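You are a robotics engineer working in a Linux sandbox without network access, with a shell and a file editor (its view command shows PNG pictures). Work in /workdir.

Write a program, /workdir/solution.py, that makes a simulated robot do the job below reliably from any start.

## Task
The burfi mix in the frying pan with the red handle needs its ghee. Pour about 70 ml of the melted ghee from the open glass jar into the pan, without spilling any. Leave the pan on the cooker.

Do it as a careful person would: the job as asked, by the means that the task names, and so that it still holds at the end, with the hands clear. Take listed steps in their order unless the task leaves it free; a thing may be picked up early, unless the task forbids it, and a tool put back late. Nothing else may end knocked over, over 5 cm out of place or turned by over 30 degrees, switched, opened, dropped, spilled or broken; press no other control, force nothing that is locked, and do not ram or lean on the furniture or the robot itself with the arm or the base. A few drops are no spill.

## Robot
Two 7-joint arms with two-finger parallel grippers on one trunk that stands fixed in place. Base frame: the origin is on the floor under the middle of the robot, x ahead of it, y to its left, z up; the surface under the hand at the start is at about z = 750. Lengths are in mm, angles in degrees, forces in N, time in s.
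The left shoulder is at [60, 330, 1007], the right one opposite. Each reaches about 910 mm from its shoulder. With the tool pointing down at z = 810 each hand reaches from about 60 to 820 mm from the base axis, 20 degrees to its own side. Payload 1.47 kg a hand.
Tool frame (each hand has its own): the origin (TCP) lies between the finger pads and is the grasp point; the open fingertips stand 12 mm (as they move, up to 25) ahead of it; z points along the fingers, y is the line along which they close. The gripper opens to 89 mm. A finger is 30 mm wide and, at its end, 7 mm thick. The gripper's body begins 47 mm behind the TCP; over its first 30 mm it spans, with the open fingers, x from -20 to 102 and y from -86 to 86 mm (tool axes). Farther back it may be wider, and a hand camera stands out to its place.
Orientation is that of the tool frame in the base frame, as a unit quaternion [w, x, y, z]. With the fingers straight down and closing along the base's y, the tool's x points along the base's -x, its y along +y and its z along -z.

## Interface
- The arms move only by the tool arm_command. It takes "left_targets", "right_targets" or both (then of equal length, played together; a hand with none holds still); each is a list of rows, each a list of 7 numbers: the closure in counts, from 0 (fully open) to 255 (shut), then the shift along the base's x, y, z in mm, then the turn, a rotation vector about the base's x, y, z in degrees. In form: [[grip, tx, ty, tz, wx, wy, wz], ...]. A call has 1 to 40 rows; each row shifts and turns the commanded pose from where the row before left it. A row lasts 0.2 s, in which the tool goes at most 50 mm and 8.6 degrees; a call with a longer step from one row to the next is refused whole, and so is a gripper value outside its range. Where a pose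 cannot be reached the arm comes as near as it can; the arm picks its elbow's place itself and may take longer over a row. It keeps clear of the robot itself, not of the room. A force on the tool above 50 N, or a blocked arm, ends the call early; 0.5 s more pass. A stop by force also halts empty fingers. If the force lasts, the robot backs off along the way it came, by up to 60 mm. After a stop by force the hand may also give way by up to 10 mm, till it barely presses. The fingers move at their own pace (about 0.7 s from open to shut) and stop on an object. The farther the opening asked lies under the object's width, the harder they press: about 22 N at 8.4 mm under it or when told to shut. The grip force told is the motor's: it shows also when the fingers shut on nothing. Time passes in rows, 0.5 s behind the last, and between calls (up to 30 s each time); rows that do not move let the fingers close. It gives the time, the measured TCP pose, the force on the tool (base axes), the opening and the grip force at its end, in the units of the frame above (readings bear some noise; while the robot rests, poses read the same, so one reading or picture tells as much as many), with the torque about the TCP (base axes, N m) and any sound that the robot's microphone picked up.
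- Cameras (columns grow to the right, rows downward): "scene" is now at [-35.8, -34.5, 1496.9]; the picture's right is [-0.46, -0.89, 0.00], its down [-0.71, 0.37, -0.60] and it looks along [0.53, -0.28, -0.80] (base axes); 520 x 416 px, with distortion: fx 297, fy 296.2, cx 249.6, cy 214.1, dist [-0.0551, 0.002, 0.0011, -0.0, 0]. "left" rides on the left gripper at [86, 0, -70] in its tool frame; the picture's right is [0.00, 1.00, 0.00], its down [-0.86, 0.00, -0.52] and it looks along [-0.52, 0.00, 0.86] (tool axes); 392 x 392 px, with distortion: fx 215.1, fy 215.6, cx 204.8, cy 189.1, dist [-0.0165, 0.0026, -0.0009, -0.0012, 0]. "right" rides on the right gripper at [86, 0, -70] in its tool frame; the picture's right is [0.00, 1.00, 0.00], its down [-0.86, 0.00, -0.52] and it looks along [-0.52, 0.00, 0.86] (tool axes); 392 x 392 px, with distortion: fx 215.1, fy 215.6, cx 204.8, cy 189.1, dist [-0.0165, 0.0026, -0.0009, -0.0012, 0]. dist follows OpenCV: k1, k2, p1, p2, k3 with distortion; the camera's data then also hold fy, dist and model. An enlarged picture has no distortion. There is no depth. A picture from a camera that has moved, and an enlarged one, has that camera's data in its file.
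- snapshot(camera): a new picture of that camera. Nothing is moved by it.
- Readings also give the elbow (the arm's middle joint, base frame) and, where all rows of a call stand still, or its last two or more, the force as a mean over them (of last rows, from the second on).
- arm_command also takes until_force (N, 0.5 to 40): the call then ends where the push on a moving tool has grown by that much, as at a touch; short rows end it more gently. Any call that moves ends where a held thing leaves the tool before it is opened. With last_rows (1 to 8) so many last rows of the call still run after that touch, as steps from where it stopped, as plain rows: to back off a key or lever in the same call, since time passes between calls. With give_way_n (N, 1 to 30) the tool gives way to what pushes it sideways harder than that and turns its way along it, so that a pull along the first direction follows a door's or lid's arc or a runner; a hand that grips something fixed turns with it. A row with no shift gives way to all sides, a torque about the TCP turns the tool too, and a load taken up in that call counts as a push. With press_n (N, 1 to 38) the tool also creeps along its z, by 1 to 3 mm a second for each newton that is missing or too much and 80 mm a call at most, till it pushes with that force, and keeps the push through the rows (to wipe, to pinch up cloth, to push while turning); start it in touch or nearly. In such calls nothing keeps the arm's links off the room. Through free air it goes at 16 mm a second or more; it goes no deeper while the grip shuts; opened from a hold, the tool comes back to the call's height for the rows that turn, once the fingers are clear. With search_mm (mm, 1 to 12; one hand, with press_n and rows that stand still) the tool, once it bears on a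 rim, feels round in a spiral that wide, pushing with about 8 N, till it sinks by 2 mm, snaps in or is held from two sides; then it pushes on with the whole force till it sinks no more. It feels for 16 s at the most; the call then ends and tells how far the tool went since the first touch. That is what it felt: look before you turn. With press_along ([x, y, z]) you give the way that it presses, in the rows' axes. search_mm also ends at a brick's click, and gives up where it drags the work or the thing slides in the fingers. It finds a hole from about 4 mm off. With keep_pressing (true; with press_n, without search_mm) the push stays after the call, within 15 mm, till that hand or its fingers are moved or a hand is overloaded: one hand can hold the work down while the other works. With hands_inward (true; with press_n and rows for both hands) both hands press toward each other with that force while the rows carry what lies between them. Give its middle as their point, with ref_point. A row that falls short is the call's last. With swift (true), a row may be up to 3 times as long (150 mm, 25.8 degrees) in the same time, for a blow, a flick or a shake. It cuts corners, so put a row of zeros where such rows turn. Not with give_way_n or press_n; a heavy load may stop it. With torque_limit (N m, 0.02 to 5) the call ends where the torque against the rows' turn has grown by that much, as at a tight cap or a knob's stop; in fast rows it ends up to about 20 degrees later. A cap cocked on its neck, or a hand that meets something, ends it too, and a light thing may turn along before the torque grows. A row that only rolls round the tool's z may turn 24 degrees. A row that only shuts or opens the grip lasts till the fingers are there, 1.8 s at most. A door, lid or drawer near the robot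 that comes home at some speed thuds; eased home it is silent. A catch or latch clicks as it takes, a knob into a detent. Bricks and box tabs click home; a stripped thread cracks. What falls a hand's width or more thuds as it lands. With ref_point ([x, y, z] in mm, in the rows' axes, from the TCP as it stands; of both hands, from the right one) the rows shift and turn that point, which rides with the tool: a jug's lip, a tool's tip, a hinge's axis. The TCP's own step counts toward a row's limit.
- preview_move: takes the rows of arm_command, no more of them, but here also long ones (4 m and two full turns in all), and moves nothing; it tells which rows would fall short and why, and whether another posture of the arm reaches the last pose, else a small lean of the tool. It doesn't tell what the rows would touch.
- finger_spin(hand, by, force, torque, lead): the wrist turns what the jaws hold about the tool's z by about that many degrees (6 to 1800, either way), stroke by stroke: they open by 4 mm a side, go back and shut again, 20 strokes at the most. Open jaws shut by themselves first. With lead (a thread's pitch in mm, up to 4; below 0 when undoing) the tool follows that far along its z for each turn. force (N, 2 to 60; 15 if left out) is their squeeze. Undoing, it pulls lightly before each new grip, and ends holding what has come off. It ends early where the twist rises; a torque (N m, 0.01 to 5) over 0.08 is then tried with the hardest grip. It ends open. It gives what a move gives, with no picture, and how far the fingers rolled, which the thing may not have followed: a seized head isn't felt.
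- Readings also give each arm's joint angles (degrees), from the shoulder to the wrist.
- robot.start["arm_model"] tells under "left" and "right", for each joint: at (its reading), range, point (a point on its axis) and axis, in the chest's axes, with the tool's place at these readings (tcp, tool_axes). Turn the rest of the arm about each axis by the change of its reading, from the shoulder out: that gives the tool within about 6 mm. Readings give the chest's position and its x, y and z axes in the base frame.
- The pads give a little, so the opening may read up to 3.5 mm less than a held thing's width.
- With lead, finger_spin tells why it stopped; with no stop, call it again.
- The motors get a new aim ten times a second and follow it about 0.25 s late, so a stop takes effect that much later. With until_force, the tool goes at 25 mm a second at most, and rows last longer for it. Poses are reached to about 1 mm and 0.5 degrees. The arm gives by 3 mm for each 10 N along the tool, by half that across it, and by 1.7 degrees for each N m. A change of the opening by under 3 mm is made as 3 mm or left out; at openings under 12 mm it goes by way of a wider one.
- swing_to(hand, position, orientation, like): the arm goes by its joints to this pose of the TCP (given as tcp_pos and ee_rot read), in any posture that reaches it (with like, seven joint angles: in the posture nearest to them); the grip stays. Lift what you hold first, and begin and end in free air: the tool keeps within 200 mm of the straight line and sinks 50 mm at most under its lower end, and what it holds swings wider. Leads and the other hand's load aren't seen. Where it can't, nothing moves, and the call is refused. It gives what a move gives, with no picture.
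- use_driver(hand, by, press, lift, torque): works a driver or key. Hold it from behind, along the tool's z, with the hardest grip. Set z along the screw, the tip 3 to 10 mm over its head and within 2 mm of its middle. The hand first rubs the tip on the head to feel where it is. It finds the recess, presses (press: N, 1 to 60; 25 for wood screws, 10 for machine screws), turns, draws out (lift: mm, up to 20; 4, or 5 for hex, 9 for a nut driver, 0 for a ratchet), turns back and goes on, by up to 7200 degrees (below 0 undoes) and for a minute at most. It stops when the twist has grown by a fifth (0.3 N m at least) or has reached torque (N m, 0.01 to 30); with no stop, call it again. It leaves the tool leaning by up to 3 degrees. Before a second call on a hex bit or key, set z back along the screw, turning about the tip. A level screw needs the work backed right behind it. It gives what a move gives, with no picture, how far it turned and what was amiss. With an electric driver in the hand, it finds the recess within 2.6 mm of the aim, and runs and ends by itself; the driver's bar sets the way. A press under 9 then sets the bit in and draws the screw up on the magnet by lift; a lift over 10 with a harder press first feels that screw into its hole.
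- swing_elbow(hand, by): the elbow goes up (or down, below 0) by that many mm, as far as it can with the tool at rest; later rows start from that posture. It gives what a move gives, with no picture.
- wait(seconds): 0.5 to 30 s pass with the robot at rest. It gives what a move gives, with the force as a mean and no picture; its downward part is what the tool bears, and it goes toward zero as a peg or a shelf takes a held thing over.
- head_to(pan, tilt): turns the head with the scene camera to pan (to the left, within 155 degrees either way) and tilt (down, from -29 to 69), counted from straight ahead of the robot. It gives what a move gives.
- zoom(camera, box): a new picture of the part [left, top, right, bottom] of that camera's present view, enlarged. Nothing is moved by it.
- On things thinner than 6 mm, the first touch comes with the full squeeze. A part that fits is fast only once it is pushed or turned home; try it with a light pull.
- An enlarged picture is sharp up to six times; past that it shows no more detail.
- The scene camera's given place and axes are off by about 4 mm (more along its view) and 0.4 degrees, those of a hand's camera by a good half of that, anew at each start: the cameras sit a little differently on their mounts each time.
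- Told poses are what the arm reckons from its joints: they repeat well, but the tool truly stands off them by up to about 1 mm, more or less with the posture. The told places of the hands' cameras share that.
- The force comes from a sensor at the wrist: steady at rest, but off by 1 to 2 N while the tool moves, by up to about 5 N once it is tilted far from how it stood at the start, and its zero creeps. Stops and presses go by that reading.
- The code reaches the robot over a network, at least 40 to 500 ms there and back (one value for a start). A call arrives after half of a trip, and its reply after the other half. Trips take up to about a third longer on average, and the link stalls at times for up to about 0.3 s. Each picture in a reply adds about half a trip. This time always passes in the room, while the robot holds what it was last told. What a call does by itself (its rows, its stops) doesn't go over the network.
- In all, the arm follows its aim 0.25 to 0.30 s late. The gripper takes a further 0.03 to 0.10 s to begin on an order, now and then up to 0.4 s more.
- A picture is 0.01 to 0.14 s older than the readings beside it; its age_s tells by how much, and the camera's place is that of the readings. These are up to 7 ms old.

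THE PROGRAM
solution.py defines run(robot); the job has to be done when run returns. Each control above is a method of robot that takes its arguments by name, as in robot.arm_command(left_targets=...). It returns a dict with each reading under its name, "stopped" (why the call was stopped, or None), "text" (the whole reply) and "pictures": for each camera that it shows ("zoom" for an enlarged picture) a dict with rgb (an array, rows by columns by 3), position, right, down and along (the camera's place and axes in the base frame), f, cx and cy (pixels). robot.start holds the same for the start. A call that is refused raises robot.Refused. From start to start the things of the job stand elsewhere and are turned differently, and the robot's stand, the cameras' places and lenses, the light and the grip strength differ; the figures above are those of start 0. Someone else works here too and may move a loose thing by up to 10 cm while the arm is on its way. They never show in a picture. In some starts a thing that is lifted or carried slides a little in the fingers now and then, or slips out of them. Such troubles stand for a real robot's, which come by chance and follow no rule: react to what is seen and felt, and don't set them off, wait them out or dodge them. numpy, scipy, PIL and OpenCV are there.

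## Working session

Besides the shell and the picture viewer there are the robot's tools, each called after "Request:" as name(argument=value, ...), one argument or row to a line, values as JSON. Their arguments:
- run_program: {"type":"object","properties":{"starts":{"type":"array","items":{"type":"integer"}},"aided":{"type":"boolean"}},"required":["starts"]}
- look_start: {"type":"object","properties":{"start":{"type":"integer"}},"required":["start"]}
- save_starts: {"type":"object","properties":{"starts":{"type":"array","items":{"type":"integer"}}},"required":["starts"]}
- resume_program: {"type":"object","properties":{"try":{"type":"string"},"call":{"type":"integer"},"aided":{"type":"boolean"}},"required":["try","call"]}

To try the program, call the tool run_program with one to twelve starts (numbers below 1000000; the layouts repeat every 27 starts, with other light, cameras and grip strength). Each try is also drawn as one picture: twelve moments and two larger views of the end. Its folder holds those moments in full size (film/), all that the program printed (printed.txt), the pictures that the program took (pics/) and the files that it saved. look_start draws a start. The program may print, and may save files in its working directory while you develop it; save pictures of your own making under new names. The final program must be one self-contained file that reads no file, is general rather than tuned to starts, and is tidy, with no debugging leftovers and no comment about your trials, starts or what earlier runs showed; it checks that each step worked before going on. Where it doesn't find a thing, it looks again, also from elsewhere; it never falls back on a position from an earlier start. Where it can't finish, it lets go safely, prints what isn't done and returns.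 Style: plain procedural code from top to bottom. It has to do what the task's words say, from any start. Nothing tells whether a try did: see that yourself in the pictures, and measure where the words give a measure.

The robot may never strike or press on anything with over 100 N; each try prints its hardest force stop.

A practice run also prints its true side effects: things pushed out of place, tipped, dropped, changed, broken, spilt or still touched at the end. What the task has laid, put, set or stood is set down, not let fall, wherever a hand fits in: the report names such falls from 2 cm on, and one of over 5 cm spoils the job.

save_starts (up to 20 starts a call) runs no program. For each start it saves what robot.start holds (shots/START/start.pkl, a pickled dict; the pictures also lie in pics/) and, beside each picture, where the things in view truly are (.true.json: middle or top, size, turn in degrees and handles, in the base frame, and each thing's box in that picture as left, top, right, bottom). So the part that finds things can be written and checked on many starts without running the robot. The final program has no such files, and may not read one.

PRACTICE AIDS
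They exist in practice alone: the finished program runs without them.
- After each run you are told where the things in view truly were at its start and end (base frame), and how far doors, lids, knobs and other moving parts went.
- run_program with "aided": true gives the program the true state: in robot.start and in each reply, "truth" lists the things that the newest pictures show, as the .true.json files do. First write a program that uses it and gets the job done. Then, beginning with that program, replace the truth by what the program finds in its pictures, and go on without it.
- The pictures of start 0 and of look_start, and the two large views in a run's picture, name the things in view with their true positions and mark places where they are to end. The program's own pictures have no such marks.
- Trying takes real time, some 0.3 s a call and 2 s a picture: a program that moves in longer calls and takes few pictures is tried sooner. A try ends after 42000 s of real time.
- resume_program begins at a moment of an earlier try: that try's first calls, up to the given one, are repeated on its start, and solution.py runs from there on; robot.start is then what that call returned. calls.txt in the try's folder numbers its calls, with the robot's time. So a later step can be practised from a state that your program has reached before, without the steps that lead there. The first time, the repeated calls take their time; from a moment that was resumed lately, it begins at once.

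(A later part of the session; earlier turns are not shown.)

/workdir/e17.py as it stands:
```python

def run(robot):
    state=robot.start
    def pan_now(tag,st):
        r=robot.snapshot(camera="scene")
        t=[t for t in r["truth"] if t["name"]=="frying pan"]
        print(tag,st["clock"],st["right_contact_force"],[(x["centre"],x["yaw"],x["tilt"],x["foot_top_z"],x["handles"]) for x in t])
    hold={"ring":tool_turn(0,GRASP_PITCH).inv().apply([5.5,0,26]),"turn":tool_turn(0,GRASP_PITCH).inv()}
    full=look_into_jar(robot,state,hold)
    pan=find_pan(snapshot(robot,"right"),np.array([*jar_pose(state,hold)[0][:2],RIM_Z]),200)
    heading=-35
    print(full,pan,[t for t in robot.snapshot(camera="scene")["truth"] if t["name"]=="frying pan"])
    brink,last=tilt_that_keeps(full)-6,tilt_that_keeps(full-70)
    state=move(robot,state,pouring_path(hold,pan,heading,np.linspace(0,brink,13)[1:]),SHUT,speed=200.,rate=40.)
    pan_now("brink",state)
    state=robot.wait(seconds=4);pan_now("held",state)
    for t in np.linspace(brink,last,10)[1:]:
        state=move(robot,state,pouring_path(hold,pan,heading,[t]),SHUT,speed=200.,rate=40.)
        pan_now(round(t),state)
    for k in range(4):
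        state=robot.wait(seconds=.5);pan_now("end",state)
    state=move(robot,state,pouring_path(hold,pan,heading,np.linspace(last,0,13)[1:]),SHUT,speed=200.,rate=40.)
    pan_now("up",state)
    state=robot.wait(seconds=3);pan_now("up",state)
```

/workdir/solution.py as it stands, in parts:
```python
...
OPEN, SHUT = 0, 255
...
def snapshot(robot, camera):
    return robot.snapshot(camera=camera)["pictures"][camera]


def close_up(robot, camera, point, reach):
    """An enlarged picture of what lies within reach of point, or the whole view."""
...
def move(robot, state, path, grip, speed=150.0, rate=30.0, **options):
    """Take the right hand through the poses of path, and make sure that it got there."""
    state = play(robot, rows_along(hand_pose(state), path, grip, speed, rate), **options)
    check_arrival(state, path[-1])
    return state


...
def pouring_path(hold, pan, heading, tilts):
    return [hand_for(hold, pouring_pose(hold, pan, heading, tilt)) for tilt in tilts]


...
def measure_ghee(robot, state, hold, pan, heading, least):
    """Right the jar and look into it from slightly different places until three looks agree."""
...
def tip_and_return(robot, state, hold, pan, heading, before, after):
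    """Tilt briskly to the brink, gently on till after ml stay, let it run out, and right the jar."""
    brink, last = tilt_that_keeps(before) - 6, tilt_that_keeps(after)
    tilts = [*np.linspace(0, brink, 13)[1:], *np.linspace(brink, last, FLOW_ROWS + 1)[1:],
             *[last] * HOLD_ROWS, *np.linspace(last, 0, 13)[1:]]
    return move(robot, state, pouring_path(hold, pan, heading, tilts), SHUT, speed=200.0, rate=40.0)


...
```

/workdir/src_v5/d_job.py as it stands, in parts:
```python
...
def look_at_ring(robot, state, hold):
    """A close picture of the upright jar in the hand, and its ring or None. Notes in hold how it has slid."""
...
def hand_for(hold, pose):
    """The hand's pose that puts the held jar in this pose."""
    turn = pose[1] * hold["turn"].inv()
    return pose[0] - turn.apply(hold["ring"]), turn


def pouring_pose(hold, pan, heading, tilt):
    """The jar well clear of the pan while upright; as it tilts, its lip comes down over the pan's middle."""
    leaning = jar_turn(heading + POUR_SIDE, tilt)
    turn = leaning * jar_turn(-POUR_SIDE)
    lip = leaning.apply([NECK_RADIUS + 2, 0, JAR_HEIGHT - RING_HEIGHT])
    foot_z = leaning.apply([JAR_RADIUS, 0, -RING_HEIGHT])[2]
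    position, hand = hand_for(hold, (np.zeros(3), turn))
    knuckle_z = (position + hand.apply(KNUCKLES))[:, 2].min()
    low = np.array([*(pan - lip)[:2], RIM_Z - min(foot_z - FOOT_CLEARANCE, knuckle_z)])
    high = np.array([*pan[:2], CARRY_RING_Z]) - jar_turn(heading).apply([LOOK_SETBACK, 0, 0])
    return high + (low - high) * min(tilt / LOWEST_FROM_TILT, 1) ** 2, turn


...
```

Request:
resume_program(
  try="042_start1016",
  call=29,
  aided=true,
)

```text
start 1016: the program ran to its end; ended at 65 s after 38 calls; force stops 0; side effects: none; picture: runs/050_start1016/film.png
truly, at the start (base frame, mm): ghee jar middle [243.0, 121.0, 799.0], turned -127.0 degrees; frying pan middle [457.0, -119.0, 854.0], turned 82.0 degrees; minus key middle [314.0, 25.0, 811.0], slid to -0.0 (shut 0.0, open 0.0); plus key middle [314.0, 2.0, 811.0], slid to -0.0 (shut 0.0, open 0.0); heat key middle [315.0, -202.0, 811.0], slid to -0.0 (shut 0.0, open 0.0); power key middle [315.0, -225.0, 811.0], slid to -0.0 (shut 0.0, open 0.0); induction cooker middle [482.0, -100.0, 781.0], turned 90.0 degrees; ghee jar lid middle [270.0, 260.0, 757.0], turned 90.0 degrees; white plate middle [549.0, 205.0, 760.0], turned 90.0 degrees; ghee lump middle [462.0, -322.0, 763.0]; wooden paddle middle [382.0, 363.0, 755.0], turned 90.0 degrees
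truly, at the end (base frame, mm): ghee jar middle [390.0, -120.0, 1008.0], turned -170.0 degrees; frying pan middle [460.0, -129.0, 854.0], turned 82.0 degrees; heat key middle [315.0, -202.0, 811.0], slid to -0.0 (shut 0.0, open 0.0); power key middle [315.0, -225.0, 811.0], slid to -0.0 (shut 0.0, open 0.0); induction cooker middle [482.0, -100.0, 781.0], turned 90.0 degrees; plus key middle [314.0, 2.0, 811.0], slid to -0.0 (shut 0.0, open 0.0); minus key middle [314.0, 25.0, 811.0], slid to -0.0 (shut 0.0, open 0.0); mixer grinder middle [333.0, 563.0, 816.0], turned -30.0 degrees; polythene sheet middle [523.0, -317.0, 764.0], its own corners [[585.0, -359.0, 770.0], [513.0, -244.0, 777.0], [516.0, -257.0, 779.0], [568.0, -359.0, 796.0]], 44% lying open; flowered plate middle [487.0, -341.0, 760.0], turned 90.0 degrees; speed knob middle [284.0, 477.0, 800.0], turned to 0.0 degrees (shut 0.0, open 120.0); checked towel middle [305.0, -392.0, 754.0], its own corners [[362.0, -498.0, 751.0], [360.0, -274.0, 751.0], [241.0, -290.0, 763.0], [244.0, -509.0, 757.0]], 34% lying open; mixer jar lid middle [278.0, 375.0, 769.0], turned 90.0 degrees; burfi portion middle [467.0, 399.0, 771.0]; burfi portion middle [523.0, 458.0, 772.0]; wooden paddle middle [382.0, 363.0, 755.0], turned 90.0 degrees
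truly, parts that move: minus key slides from 0 (shut) to 0 (open) mm: -0 at the start, -0 to -0 on the way, -0 at the end; plus key slides from 0 (shut) to 0 (open) mm: -0 at the start, -0 to -0 on the way, -0 at the end; heat key slides from 0 (shut) to 0 (open) mm: -0 at the start, -0 to -0 on the way, -0 at the end; power key slides from 0 (shut) to 0 (open) mm: -0 at the start, -0 to -0 on the way, -0 at the end; speed knob turns from 0 (shut) to 120 (open) degrees: 0 at the start, 0 to 0 on the way, 0 at the end
112.48122827070631 [ 455.96619174 -168.99097656  857.        ] [{'name': 'frying pan', 'centre': [457.0, -119.0, 854.0], 'size': [361.0, 267.0, 83.0], 'yaw': 82.0, 'tilt': 0, 'foot_top_z': [812.0, 895.0], 'handles': [[375.0, 20.0, 882.0]]}]
brink 38.0 [-0.5, 0.1, -2.9] [([457.0, -119.0, 854.0], 82.0, 1, [809.0, 899.0], [[375.0, 20.0, 881.0]])]
held 42.8 [-0.4, 0.2, -2.8] [([459.0, -125.0, 854.0], 82.0, 1, [809.0, 899.0], [[377.0, 15.0, 881.0]])]
68 43.9 [-0.5, 0.1, -2.8] [([459.0, -126.0, 854.0], 82.0, 1, [810.0, 898.0], [[377.0, 14.0, 881.0]])]
71 44.9 [-0.2, 0.1, -2.7] [([459.0, -127.0, 854.0], 82.0, 1, [810.0, 898.0], [[377.0, 13.0, 881.0]])]
73 46.0 [-0.3, 0.0, -2.7] [([460.0, -128.0, 854.0], 82.0, 0, [811.0, 896.0], [[378.0, 12.0, 882.0]])]
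75 47.0 [-0.5, 0.4, -3.0] [([460.0, -128.0, 854.0], 82.0, 0, [812.0, 896.0], [[378.0, 11.0, 882.0]])]
78 48.0 [-0.7, 0.3, -2.4] [([460.0, -128.0, 854.0], 82.0, 0, [811.0, 897.0], [[378.0, 11.0, 882.0]])]
80 49.1 [-0.8, 0.3, -2.4] [([460.0, -129.0, 854.0], 82.0, 0, [811.0, 897.0], [[378.0, 11.0, 882.0]])]
82 50.1 [-0.2, 0.3, -2.1] [([460.0, -129.0, 854.0], 82.0, 0, [811.0, 897.0], [[378.0, 11.0, 882.0]])]
85 51.2 [-0.6, 0.2, -2.4] [([460.0, -129.0, 854.0], 82.0, 0, [811.0, 897.0], [[378.0, 11.0, 882.0]])]
87 52.2 [-0.3, 0.1, -2.4] [([460.0, -129.0, 854.0], 82.0, 0, [811.0, 897.0], [[378.0, 10.0, 882.0]])]
end 53.5 [-0.3, 0.2, -2.2] [([460.0, -129.0, 854.0], 82.0, 0, [811.0, 897.0], [[378.0, 10.0, 882.0]])]
end 54.8 [-0.4, 0.2, -2.2] [([460.0, -129.0, 854.0], 82.0, 0, [811.0, 897.0], [[378.0, 10.0, 882.0]])]
end 56.1 [-0.3, 0.2, -2.3] [([460.0, -129.0, 854.0], 82.0, 0, [811.0, 897.0], [[378.0, 10.0, 882.0]])]
end 57.4 [-0.4, 0.2, -2.0] [([460.0, -129.0, 854.0], 82.0, 0, [811.0, 896.0], [[378.0, 10.0, 882.0]])]
up 60.7 [-0.1, 0.1, -2.2] [([460.0, -129.0, 854.0], 82.0, 0, [812.0, 895.0], [[378.0, 10.0, 882.0]])]
up 64.5 [-0.1, 0.2, -2.2] [([460.0, -129.0, 854.0], 82.0, 0, [812.0, 895.0], [[378.0, 10.0, 882.0]])]
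```

```bash
cd /workdir && python3 - <<'E'
s=open('e17.py').read()
a=s.index('    state=move(robot,state,pouring_path(hold,pan,heading,np.linspace(0,brink')
s=s[:a]+'''    for t in (15,30,38,44,48,52,56,60,63,66):
        state=move(robot,state,pouring_path(hold,pan,heading,[t]),SHUT,speed=200.,rate=40.)
        print("  ",state["right_tcp_pos"],state["right_elbow"],state["right_joint angles"])
        pan_now(round(t),state)
    close_up(robot,"scene",np.array([400,-80,880.]),200)
    robot.snapshot(camera="right");robot.snapshot(camera="left")
    for k in range(3):
        state=robot.wait(seconds=1);pan_now("held",state)
    state=move(robot,state,pouring_path(hold,pan,heading,np.linspace(66,0,13)[1:]),SHUT,speed=200.,rate=40.)
'''
open('e17b.py','w').write(s)
E
cat src/[a-d]_*.py e17b.py > solution.py
```

```text
(no output)
```

Request:
resume_program(
  try="042_start1016",
  call=29,
  aided=true,
)

```text
start 1016: the program ran to its end; ended at 55 s after 35 calls; force stops 0; side effects: spilled 6 ml or g; spilled 6 ml, and the words allow no drop; something was spilt; picture: runs/051_start1016/film.png
truly, at the start (base frame, mm): ghee jar middle [243.0, 121.0, 799.0], turned -127.0 degrees; frying pan middle [457.0, -119.0, 854.0], turned 82.0 degrees; minus key middle [314.0, 25.0, 811.0], slid to -0.0 (shut 0.0, open 0.0); plus key middle [314.0, 2.0, 811.0], slid to -0.0 (shut 0.0, open 0.0); heat key middle [315.0, -202.0, 811.0], slid to -0.0 (shut 0.0, open 0.0); power key middle [315.0, -225.0, 811.0], slid to -0.0 (shut 0.0, open 0.0); induction cooker middle [482.0, -100.0, 781.0], turned 90.0 degrees; ghee jar lid middle [270.0, 260.0, 757.0], turned 90.0 degrees; white plate middle [549.0, 205.0, 760.0], turned 90.0 degrees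; ghee lump middle [462.0, -322.0, 763.0]; wooden paddle middle [382.0, 363.0, 755.0], turned 90.0 degrees
truly, at the end (base frame, mm): ghee jar middle [389.0, -121.0, 1006.0], turned -170.0 degrees; frying pan middle [460.0, -129.0, 854.0], turned 82.0 degrees; heat key middle [315.0, -202.0, 811.0], slid to -0.0 (shut 0.0, open 0.0); power key middle [315.0, -225.0, 811.0], slid to -0.0 (shut 0.0, open 0.0); induction cooker middle [482.0, -100.0, 781.0], turned 90.0 degrees; plus key middle [314.0, 2.0, 811.0], slid to -0.0 (shut 0.0, open 0.0); minus key middle [314.0, 25.0, 811.0], slid to -0.0 (shut 0.0, open 0.0); mixer grinder middle [333.0, 563.0, 816.0], turned -30.0 degrees; polythene sheet middle [523.0, -317.0, 764.0], its own corners [[585.0, -359.0, 770.0], [513.0, -244.0, 777.0], [516.0, -257.0, 779.0], [568.0, -359.0, 796.0]], 44% lying open; flowered plate middle [487.0, -341.0, 760.0], turned 90.0 degrees; speed knob middle [284.0, 477.0, 800.0], turned to 0.0 degrees (shut 0.0, open 120.0); checked towel middle [305.0, -392.0, 754.0], its own corners [[362.0, -498.0, 751.0], [360.0, -274.0, 751.0], [241.0, -290.0, 763.0], [244.0, -509.0, 757.0]], 34% lying open; mixer jar lid middle [278.0, 375.0, 769.0], turned 90.0 degrees; burfi portion middle [467.0, 399.0, 771.0]; burfi portion middle [523.0, 458.0, 772.0]; wooden paddle middle [382.0, 363.0, 755.0], turned 90.0 degrees
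truly, parts that move: minus key slides from 0 (shut) to 0 (open) mm: -0 at the start, -0 to -0 on the way, -0 at the end; plus key slides from 0 (shut) to 0 (open) mm: -0 at the start, -0 to -0 on the way, -0 at the end; heat key slides from 0 (shut) to 0 (open) mm: -0 at the start, -0 to -0 on the way, -0 at the end; power key slides from 0 (shut) to 0 (open) mm: -0 at the start, -0 to -0 on the way, -0 at the end; speed knob turns from 0 (shut) to 120 (open) degrees: 0 at the start, 0 to 0 on the way, 0 at the end
5.96615391 -168.99095221  857.        ] [{'name': 'frying pan', 'centre': [457.0, -119.0, 854.0], 'size': [361.0, 267.0, 83.0], 'yaw': 82.0, 'tilt': 0, 'foot_top_z': [812.0, 895.0], 'handles': [[375.0, 20.0, 882.0]]}]
   [385.9, -130.5, 1010.4] [84.1, -348.1, 1302.9] [90.9, -12.6, -26.9, 133.9, -57.4, 89.1, 111.1]
15 36.0 [-0.4, 0.2, -2.7] [([457.0, -119.0, 854.0], 82.0, 0, [812.0, 895.0], [[375.0, 20.0, 882.0]])]
   [391.4, -150.1, 995.0] [86.1, -317.0, 1302.9] [89.4, -6.4, -28.9, 131.5, -54.0, 91.0, 98.3]
30 37.3 [-0.3, 0.2, -2.9] [([457.0, -119.0, 854.0], 82.0, 0, [812.0, 895.0], [[375.0, 20.0, 882.0]])]
   [396.7, -164.8, 980.4] [87.0, -299.0, 1302.0] [88.1, -2.7, -30.2, 131.3, -53.2, 90.7, 92.2]
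38 38.3 [0.0, 0.0, -2.9] [([457.0, -119.0, 854.0], 82.0, 0, [812.0, 895.0], [[375.0, 20.0, 882.0]])]
   [402.8, -175.8, 967.4] [89.9, -278.9, 1299.0] [86.7, 1.4, -31.1, 130.7, -52.4, 90.1, 87.8]
44 39.4 [-0.4, 0.4, -3.0] [([457.0, -119.0, 854.0], 82.0, 0, [812.0, 895.0], [[375.0, 20.0, 882.0]])]
   [407.8, -186.0, 955.4] [92.0, -269.1, 1297.2] [85.5, 3.7, -31.7, 131.2, -52.4, 88.8, 84.4]
48 40.4 [-0.2, 0.5, -2.7] [([457.0, -118.0, 854.0], 82.0, 1, [810.0, 899.0], [[375.0, 21.0, 881.0]])]
   [413.4, -194.5, 943.2] [95.9, -255.0, 1293.0] [84.3, 6.7, -32.1, 131.3, -52.5, 87.4, 82.6]
52 41.6 [-0.4, 0.6, -2.9] [([458.0, -120.0, 854.0], 82.0, 1, [810.0, 899.0], [[375.0, 20.0, 881.0]])]
   [419.7, -204.5, 928.3] [97.2, -234.9, 1286.9] [87.0, 10.9, -37.0, 131.2, -51.7, 84.9, 79.2]
56 42.7 [-0.4, 0.1, -2.8] [([458.0, -121.0, 854.0], 82.0, 1, [810.0, 898.0], [[376.0, 18.0, 881.0]])]
   [418.8, -203.3, 925.8] [98.0, -222.1, 1282.1] [86.5, 13.7, -36.3, 129.7, -50.4, 85.9, 75.7]
60 43.7 [-0.2, 0.1, -2.8] [([458.0, -122.0, 854.0], 82.0, 1, [810.0, 898.0], [[376.0, 18.0, 881.0]])]
   [419.9, -204.8, 924.5] [99.0, -212.9, 1278.1] [86.1, 15.6, -36.0, 128.9, -50.1, 86.6, 73.9]
63 44.8 [-0.3, 0.3, -2.7] [([458.0, -123.0, 854.0], 82.0, 0, [811.0, 896.0], [[377.0, 16.0, 882.0]])]
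   [419.1, -203.4, 927.6] [100.1, -207.0, 1275.0] [85.7, 16.8, -35.7, 127.4, -49.0, 88.1, 70.4]
66 45.8 [-0.2, 0.1, -2.9] [([459.0, -124.0, 854.0], 82.0, 1, [809.0, 899.0], [[377.0, 15.0, 881.0]])]
held 48.4 [-0.4, 0.1, -2.9] [([459.0, -127.0, 854.0], 82.0, 0, [811.0, 897.0], [[377.0, 12.0, 882.0]])]
held 50.2 [-0.3, 0.0, -2.9] [([460.0, -128.0, 854.0], 82.0, 0, [812.0, 896.0], [[378.0, 11.0, 882.0]])]
held 52.0 [-0.3, 0.1, -2.9] [([460.0, -129.0, 854.0], 82.0, 0, [811.0, 897.0], [[378.0, 11.0, 882.0]])]
```

```bash
cd /workdir && ls runs/051_start1016/pics | tail -12 | tr '\n' ' ' && python3 - <<'E'
import glob
from PIL import Image
z=sorted(glob.glob('runs/051_start1016/pics/*zoom.png'))[-1]
f=sorted(glob.glob('runs/051_start1016/film/*.png'))[-1]
a=Image.open(z).convert('RGB');b=Image.open('runs/051_start1016/film.png').convert('RGB').crop((740,600,1180,1000))
W=Image.new('RGB',(a.width+b.width,max(a.height,b.height)));W.paste(a,(0,0));W.paste(b,(a.width,0));W.save('tmp_view.png')
s=open('e17.py').read()
a=s.index('    brink,last=')
s=s[:a]+'''    global RIM_Z
    old=RIM_Z;RIM_Z+=EXTRA
    state=tip_and_return(robot,state,hold,pan,heading,full,full-70)
    RIM_Z=old
    pan_now("done",state)
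    print(measure_ghee(robot,state,hold,pan,heading,0)[1])
'''
s=s.replace('    global RIM_Z\n','').replace('def run(robot):\n','EXTRA=45\ndef run(robot):\n    global RIM_Z\n')
open('e17c.py','w').write(s)
E
cat src/[a-d]_*.py e17c.py > solution.py
```

```text
061_zoom.json 061_zoom.png 062_right.json 062_right.png 063_left.json 063_left.png 065_scene.json 065_scene.png 067_scene.json 067_scene.png 069_scene.json 069_scene.png 
```

View /workdir/tmp_view.png

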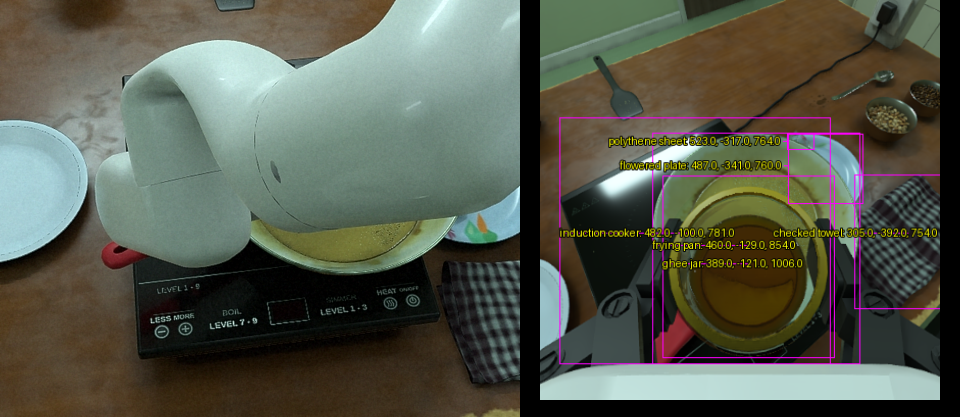

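Request:
resume_program(
  try="042_start1016",
  call=29,
  aided=true,
)

```text
start 1016: the program ran to its end; ended at 53 s after 22 calls; force stops 0; side effects: none; picture: runs/052_start1016/film.png
truly, at the start (base frame, mm): ghee jar middle [243.0, 121.0, 799.0], turned -127.0 degrees; frying pan middle [457.0, -119.0, 854.0], turned 82.0 degrees; minus key middle [314.0, 25.0, 811.0], slid to -0.0 (shut 0.0, open 0.0); plus key middle [314.0, 2.0, 811.0], slid to -0.0 (shut 0.0, open 0.0); heat key middle [315.0, -202.0, 811.0], slid to -0.0 (shut 0.0, open 0.0); power key middle [315.0, -225.0, 811.0], slid to -0.0 (shut 0.0, open 0.0); induction cooker middle [482.0, -100.0, 781.0], turned 90.0 degrees; ghee jar lid middle [270.0, 260.0, 757.0], turned 90.0 degrees; white plate middle [549.0, 205.0, 760.0], turned 90.0 degrees; ghee lump middle [462.0, -322.0, 763.0]; wooden paddle middle [382.0, 363.0, 755.0], turned 90.0 degrees
truly, at the end (base frame, mm): ghee jar middle [394.0, -117.0, 1008.0], turned -168.0 degrees; frying pan middle [460.0, -128.0, 854.0], turned 83.0 degrees; heat key middle [315.0, -202.0, 811.0], slid to -0.0 (shut 0.0, open 0.0); power key middle [315.0, -225.0, 811.0], slid to -0.0 (shut 0.0, open 0.0); induction cooker middle [482.0, -100.0, 781.0], turned 90.0 degrees; plus key middle [314.0, 2.0, 811.0], slid to -0.0 (shut 0.0, open 0.0); minus key middle [314.0, 25.0, 811.0], slid to -0.0 (shut 0.0, open 0.0); mixer grinder middle [333.0, 563.0, 816.0], turned -30.0 degrees; polythene sheet middle [523.0, -317.0, 764.0], its own corners [[585.0, -359.0, 770.0], [513.0, -244.0, 777.0], [515.0, -257.0, 778.0], [568.0, -359.0, 796.0]], 44% lying open; speed knob middle [284.0, 477.0, 800.0], turned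 to 0.0 degrees (shut 0.0, open 120.0); flowered plate middle [487.0, -341.0, 760.0], turned 90.0 degrees; checked towel middle [305.0, -392.0, 754.0], its own corners [[362.0, -498.0, 751.0], [360.0, -274.0, 751.0], [241.0, -290.0, 763.0], [244.0, -509.0, 757.0]], 34% lying open; mixer jar lid middle [278.0, 375.0, 769.0], turned 90.0 degrees; burfi portion middle [467.0, 399.0, 771.0]; burfi portion middle [523.0, 458.0, 772.0]; wooden paddle middle [382.0, 363.0, 755.0], turned 90.0 degrees
truly, parts that move: minus key slides from 0 (shut) to 0 (open) mm: -0 at the start, -0 to -0 on the way, -0 at the end; plus key slides from 0 (shut) to 0 (open) mm: -0 at the start, -0 to -0 on the way, -0 at the end; heat key slides from 0 (shut) to 0 (open) mm: -0 at the start, -0 to -0 on the way, -0 at the end; power key slides from 0 (shut) to 0 (open) mm: -0 at the start, -0 to -0 on the way, -0 at the end; speed knob turns from 0 (shut) to 120 (open) degrees: 0 at the start, 0 to 0 on the way, 0 at the end
112.4684564772687 [ 455.96591134 -168.99079607  857.        ] [{'name': 'frying pan', 'centre': [457.0, -119.0, 854.0], 'size': [361.0, 267.0, 83.0], 'yaw': 82.0, 'tilt': 0, 'foot_top_z': [812.0, 895.0], 'handles': [[375.0, 20.0, 882.0]]}]
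done 44.9 [0.0, -0.2, -2.0] [([459.0, -125.0, 854.0], 82.0, 0, [811.0, 897.0], [[376.0, 14.0, 882.0]])]
40.14063845398676
```

```bash
cd /workdir && diff -r src src_v5; cat src/[a-d]_*.py > solution.py && md5sum solution.py && python3 -m pyflakes solution.py 2>&1 | head; python3 - <<'E'
import ast,re
s=open('solution.py').read();t=ast.parse(s)
names=[n.name for n in t.body if isinstance(n,(ast.FunctionDef,ast.ClassDef))]+[x.id for n in t.body if isinstance(n,ast.Assign) for g in n.targets for x in ast.walk(g) if isinstance(x,ast.Name)]
print('unused:',[n for n in names if len(re.findall(r'\b'+n+r'\b',s))<2],'lines',s.count('\n'),'longest',max(map(len,s.splitlines())))
E
sed -n '/^def jar_pose/,/^def hand_for/p;/^def fetch_jar/,/^def measure_ghee/p;/^def set_down/,/^def put_back/p' solution.py
```

```text
6f053e65ea5ab47c656fbeb0e47ed021  solution.py
python3.13: No module named pyflakes
unused: [] lines 713 longest 115
def jar_pose(state, hold):
    position, turn = hand_pose(state)
    return position + turn.apply(hold["ring"]), turn * hold["turn"]


def look_at_ring(robot, state, hold):
    """A close picture of the upright jar in the hand, and its ring or None. Notes in hold how it has slid."""
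    position, turn = hand_pose(state)
    expected = jar_pose(state, hold)[0]
    picture = close_up(robot, "right", expected - 12 * UP, 42)
    ring = find_held_ring(picture, expected)
    if ring is not None:
        hold["ring"] = turn.inv().apply(ring - position)
    return picture, ring


def has_slid(hold):
    return np.linalg.norm(hold["ring"] - hold["ring_as_taken"]) > MOST_SLIDE


def sits_well(robot, state, hold):
    """Whether the jar is felt and seen to sit in the fingers about as it was taken."""
    if state["stopped"] or not holds_body(state):
        return False
    return look_at_ring(robot, state, hold)[1] is not None and not has_slid(hold)


def pick_up_jar(robot, hold, jar, obstacles):
    """Take the jar and lift it. Notes in hold its pose in the tool's frame, and where it stood."""
    state = swing_to_ready(robot)
    ruled_out = []
    for _ in range(8):
        if jar is None:
            state = swing_to_ready(robot)
            jar = search_table(robot, find_jar, RING_Z, 150)
            if jar is None:
                raise Trouble("the jar is no longer to be seen standing on the table")
        heading = choose_heading(robot, state, jar, obstacles, ruled_out)
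        try:
            jar, around = reach_for_jar(robot, state, jar, heading)
        except Trouble:
            ruled_out.append(heading)
            around = False
        if around:
            state = set_grip(robot, SHUT)
            ring = find_held_ring(close_up(robot, "right", jar, 45), jar)
            if holds_body(state) and ring is not None:
                position, turn = hand_pose(state)
                hold["ring"] = hold["ring_as_taken"] = turn.inv().apply(ring - position)
                hold["turn"] = tool_turn(0, GRASP_PITCH).inv()
                hold["home"] = ring, jar_turn(heading)
                lifted = raised((position, turn), CARRY_RING_Z - RING_Z)
                state = play(robot, rows_along((position, turn), [lifted], SHUT, LIFT_SPEED, 30.0))
                if sits_well(robot, state, hold):
                    return state
                set_down(robot, hold)
        state = withdraw(robot)
    raise Trouble("the jar could not be taken")


def hand_for(hold, pose):
def fetch_jar(robot, hold, jar, pan, obstacles):
    """Pick the jar up and bring it over the pan; take it anew if it slides or is lost on the way."""
    for _ in range(3):
        state = pick_up_jar(robot, hold, jar, obstacles)
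        try:
            state, pan, heading = bring_over_pan(robot, state, hold, pan)
            if sits_well(robot, state, hold):
                return state, pan, heading
        except Trouble:
            if sits_well(robot, read_state(robot), hold):
                raise
        set_down(robot, hold)
        withdraw(robot)
        jar = None
    raise Trouble("the jar keeps slipping in the hand")


def look_into_jar(robot, state, hold):
    """The ml in the upright jar, or None. Also notes in hold how the jar has slid and turned."""
    if not holds_jar(state):
        raise Trouble("the jar has slipped out of the hand")
    picture, ring = look_at_ring(robot, state, hold)
    if ring is None:
        return None
    surface = find_surface(picture, ring)
    if surface is None:
        return None
    forward, _, up = jar_pose(state, hold)[1].inv().apply(ring - surface)
    hold["turn"] = hold["turn"] * jar_turn(0, np.degrees(np.arctan2(forward, up)))
    return (RING_HEIGHT - np.hypot(forward, up) - FLOOR_HEIGHT) * ML_PER_MM


def measure_ghee(robot, state, hold, pan, heading, least):
def set_down(robot, hold):
    """Carry the jar to where it stood, and lower it till it is felt and seen to be down."""
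    home = hold["home"]
    for _ in range(4):
        state = read_state(robot)
        if not holds_jar(state):
            return
        offset = jar_pose(state, hold)[0] - home[0]
        landing = 40 if holds_body(state) else HOVER
        if np.linalg.norm(offset) > landing + 10:
            path = carrying_path(state, hold, raised(home, landing))
            path, speed = (path, 200.0) if np.linalg.norm(offset[:2]) > 20 else (path[-1:], LIFT_SPEED)
            state = play(robot, rows_along(hand_pose(state), path, SHUT, speed, 30.0))
            if np.linalg.norm(hand_pose(state)[0] - path[-1][0]) > 10:
                continue
        rows = rows_along(hand_pose(state), [hand_for(hold, raised(home, -12))], SHUT, 25.0, 10.0)
        state = play(robot, rows, until_force=3.5)
        ring = find_held_ring(close_up(robot, "right", home[0], 45), home[0])
        if state["stopped"] and (ring is None or ring[2] < home[0][2] + 6):
            return
    if jar_pose(state, hold)[0][2] > home[0][2] + 35:
        raise Trouble("the jar cannot be brought down to the table, so the hand keeps hold of it")


def put_back(robot, hold):
```

```bash
cd /workdir && python3 - <<'E'
p='src/d_job.py';s=open(p).read()
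old=s[s.index('def hand_for('):s.index('def pouring_pose(')]
s=s.replace(old,'').replace('def look_at_ring(',old+'def look_at_ring(')
open(p,'w').write(s)
E
rm -rf src_v5; cp -r src src_v5; cat src/[a-d]_*.py > solution.py && python3 -c "import ast;ast.parse(open('solution.py').read())" && md5sum solution.py && wc -l solution.py
```

```text
37f687f24f67715a9c83f4ba55ff54d6  solution.py
713 solution.py
```

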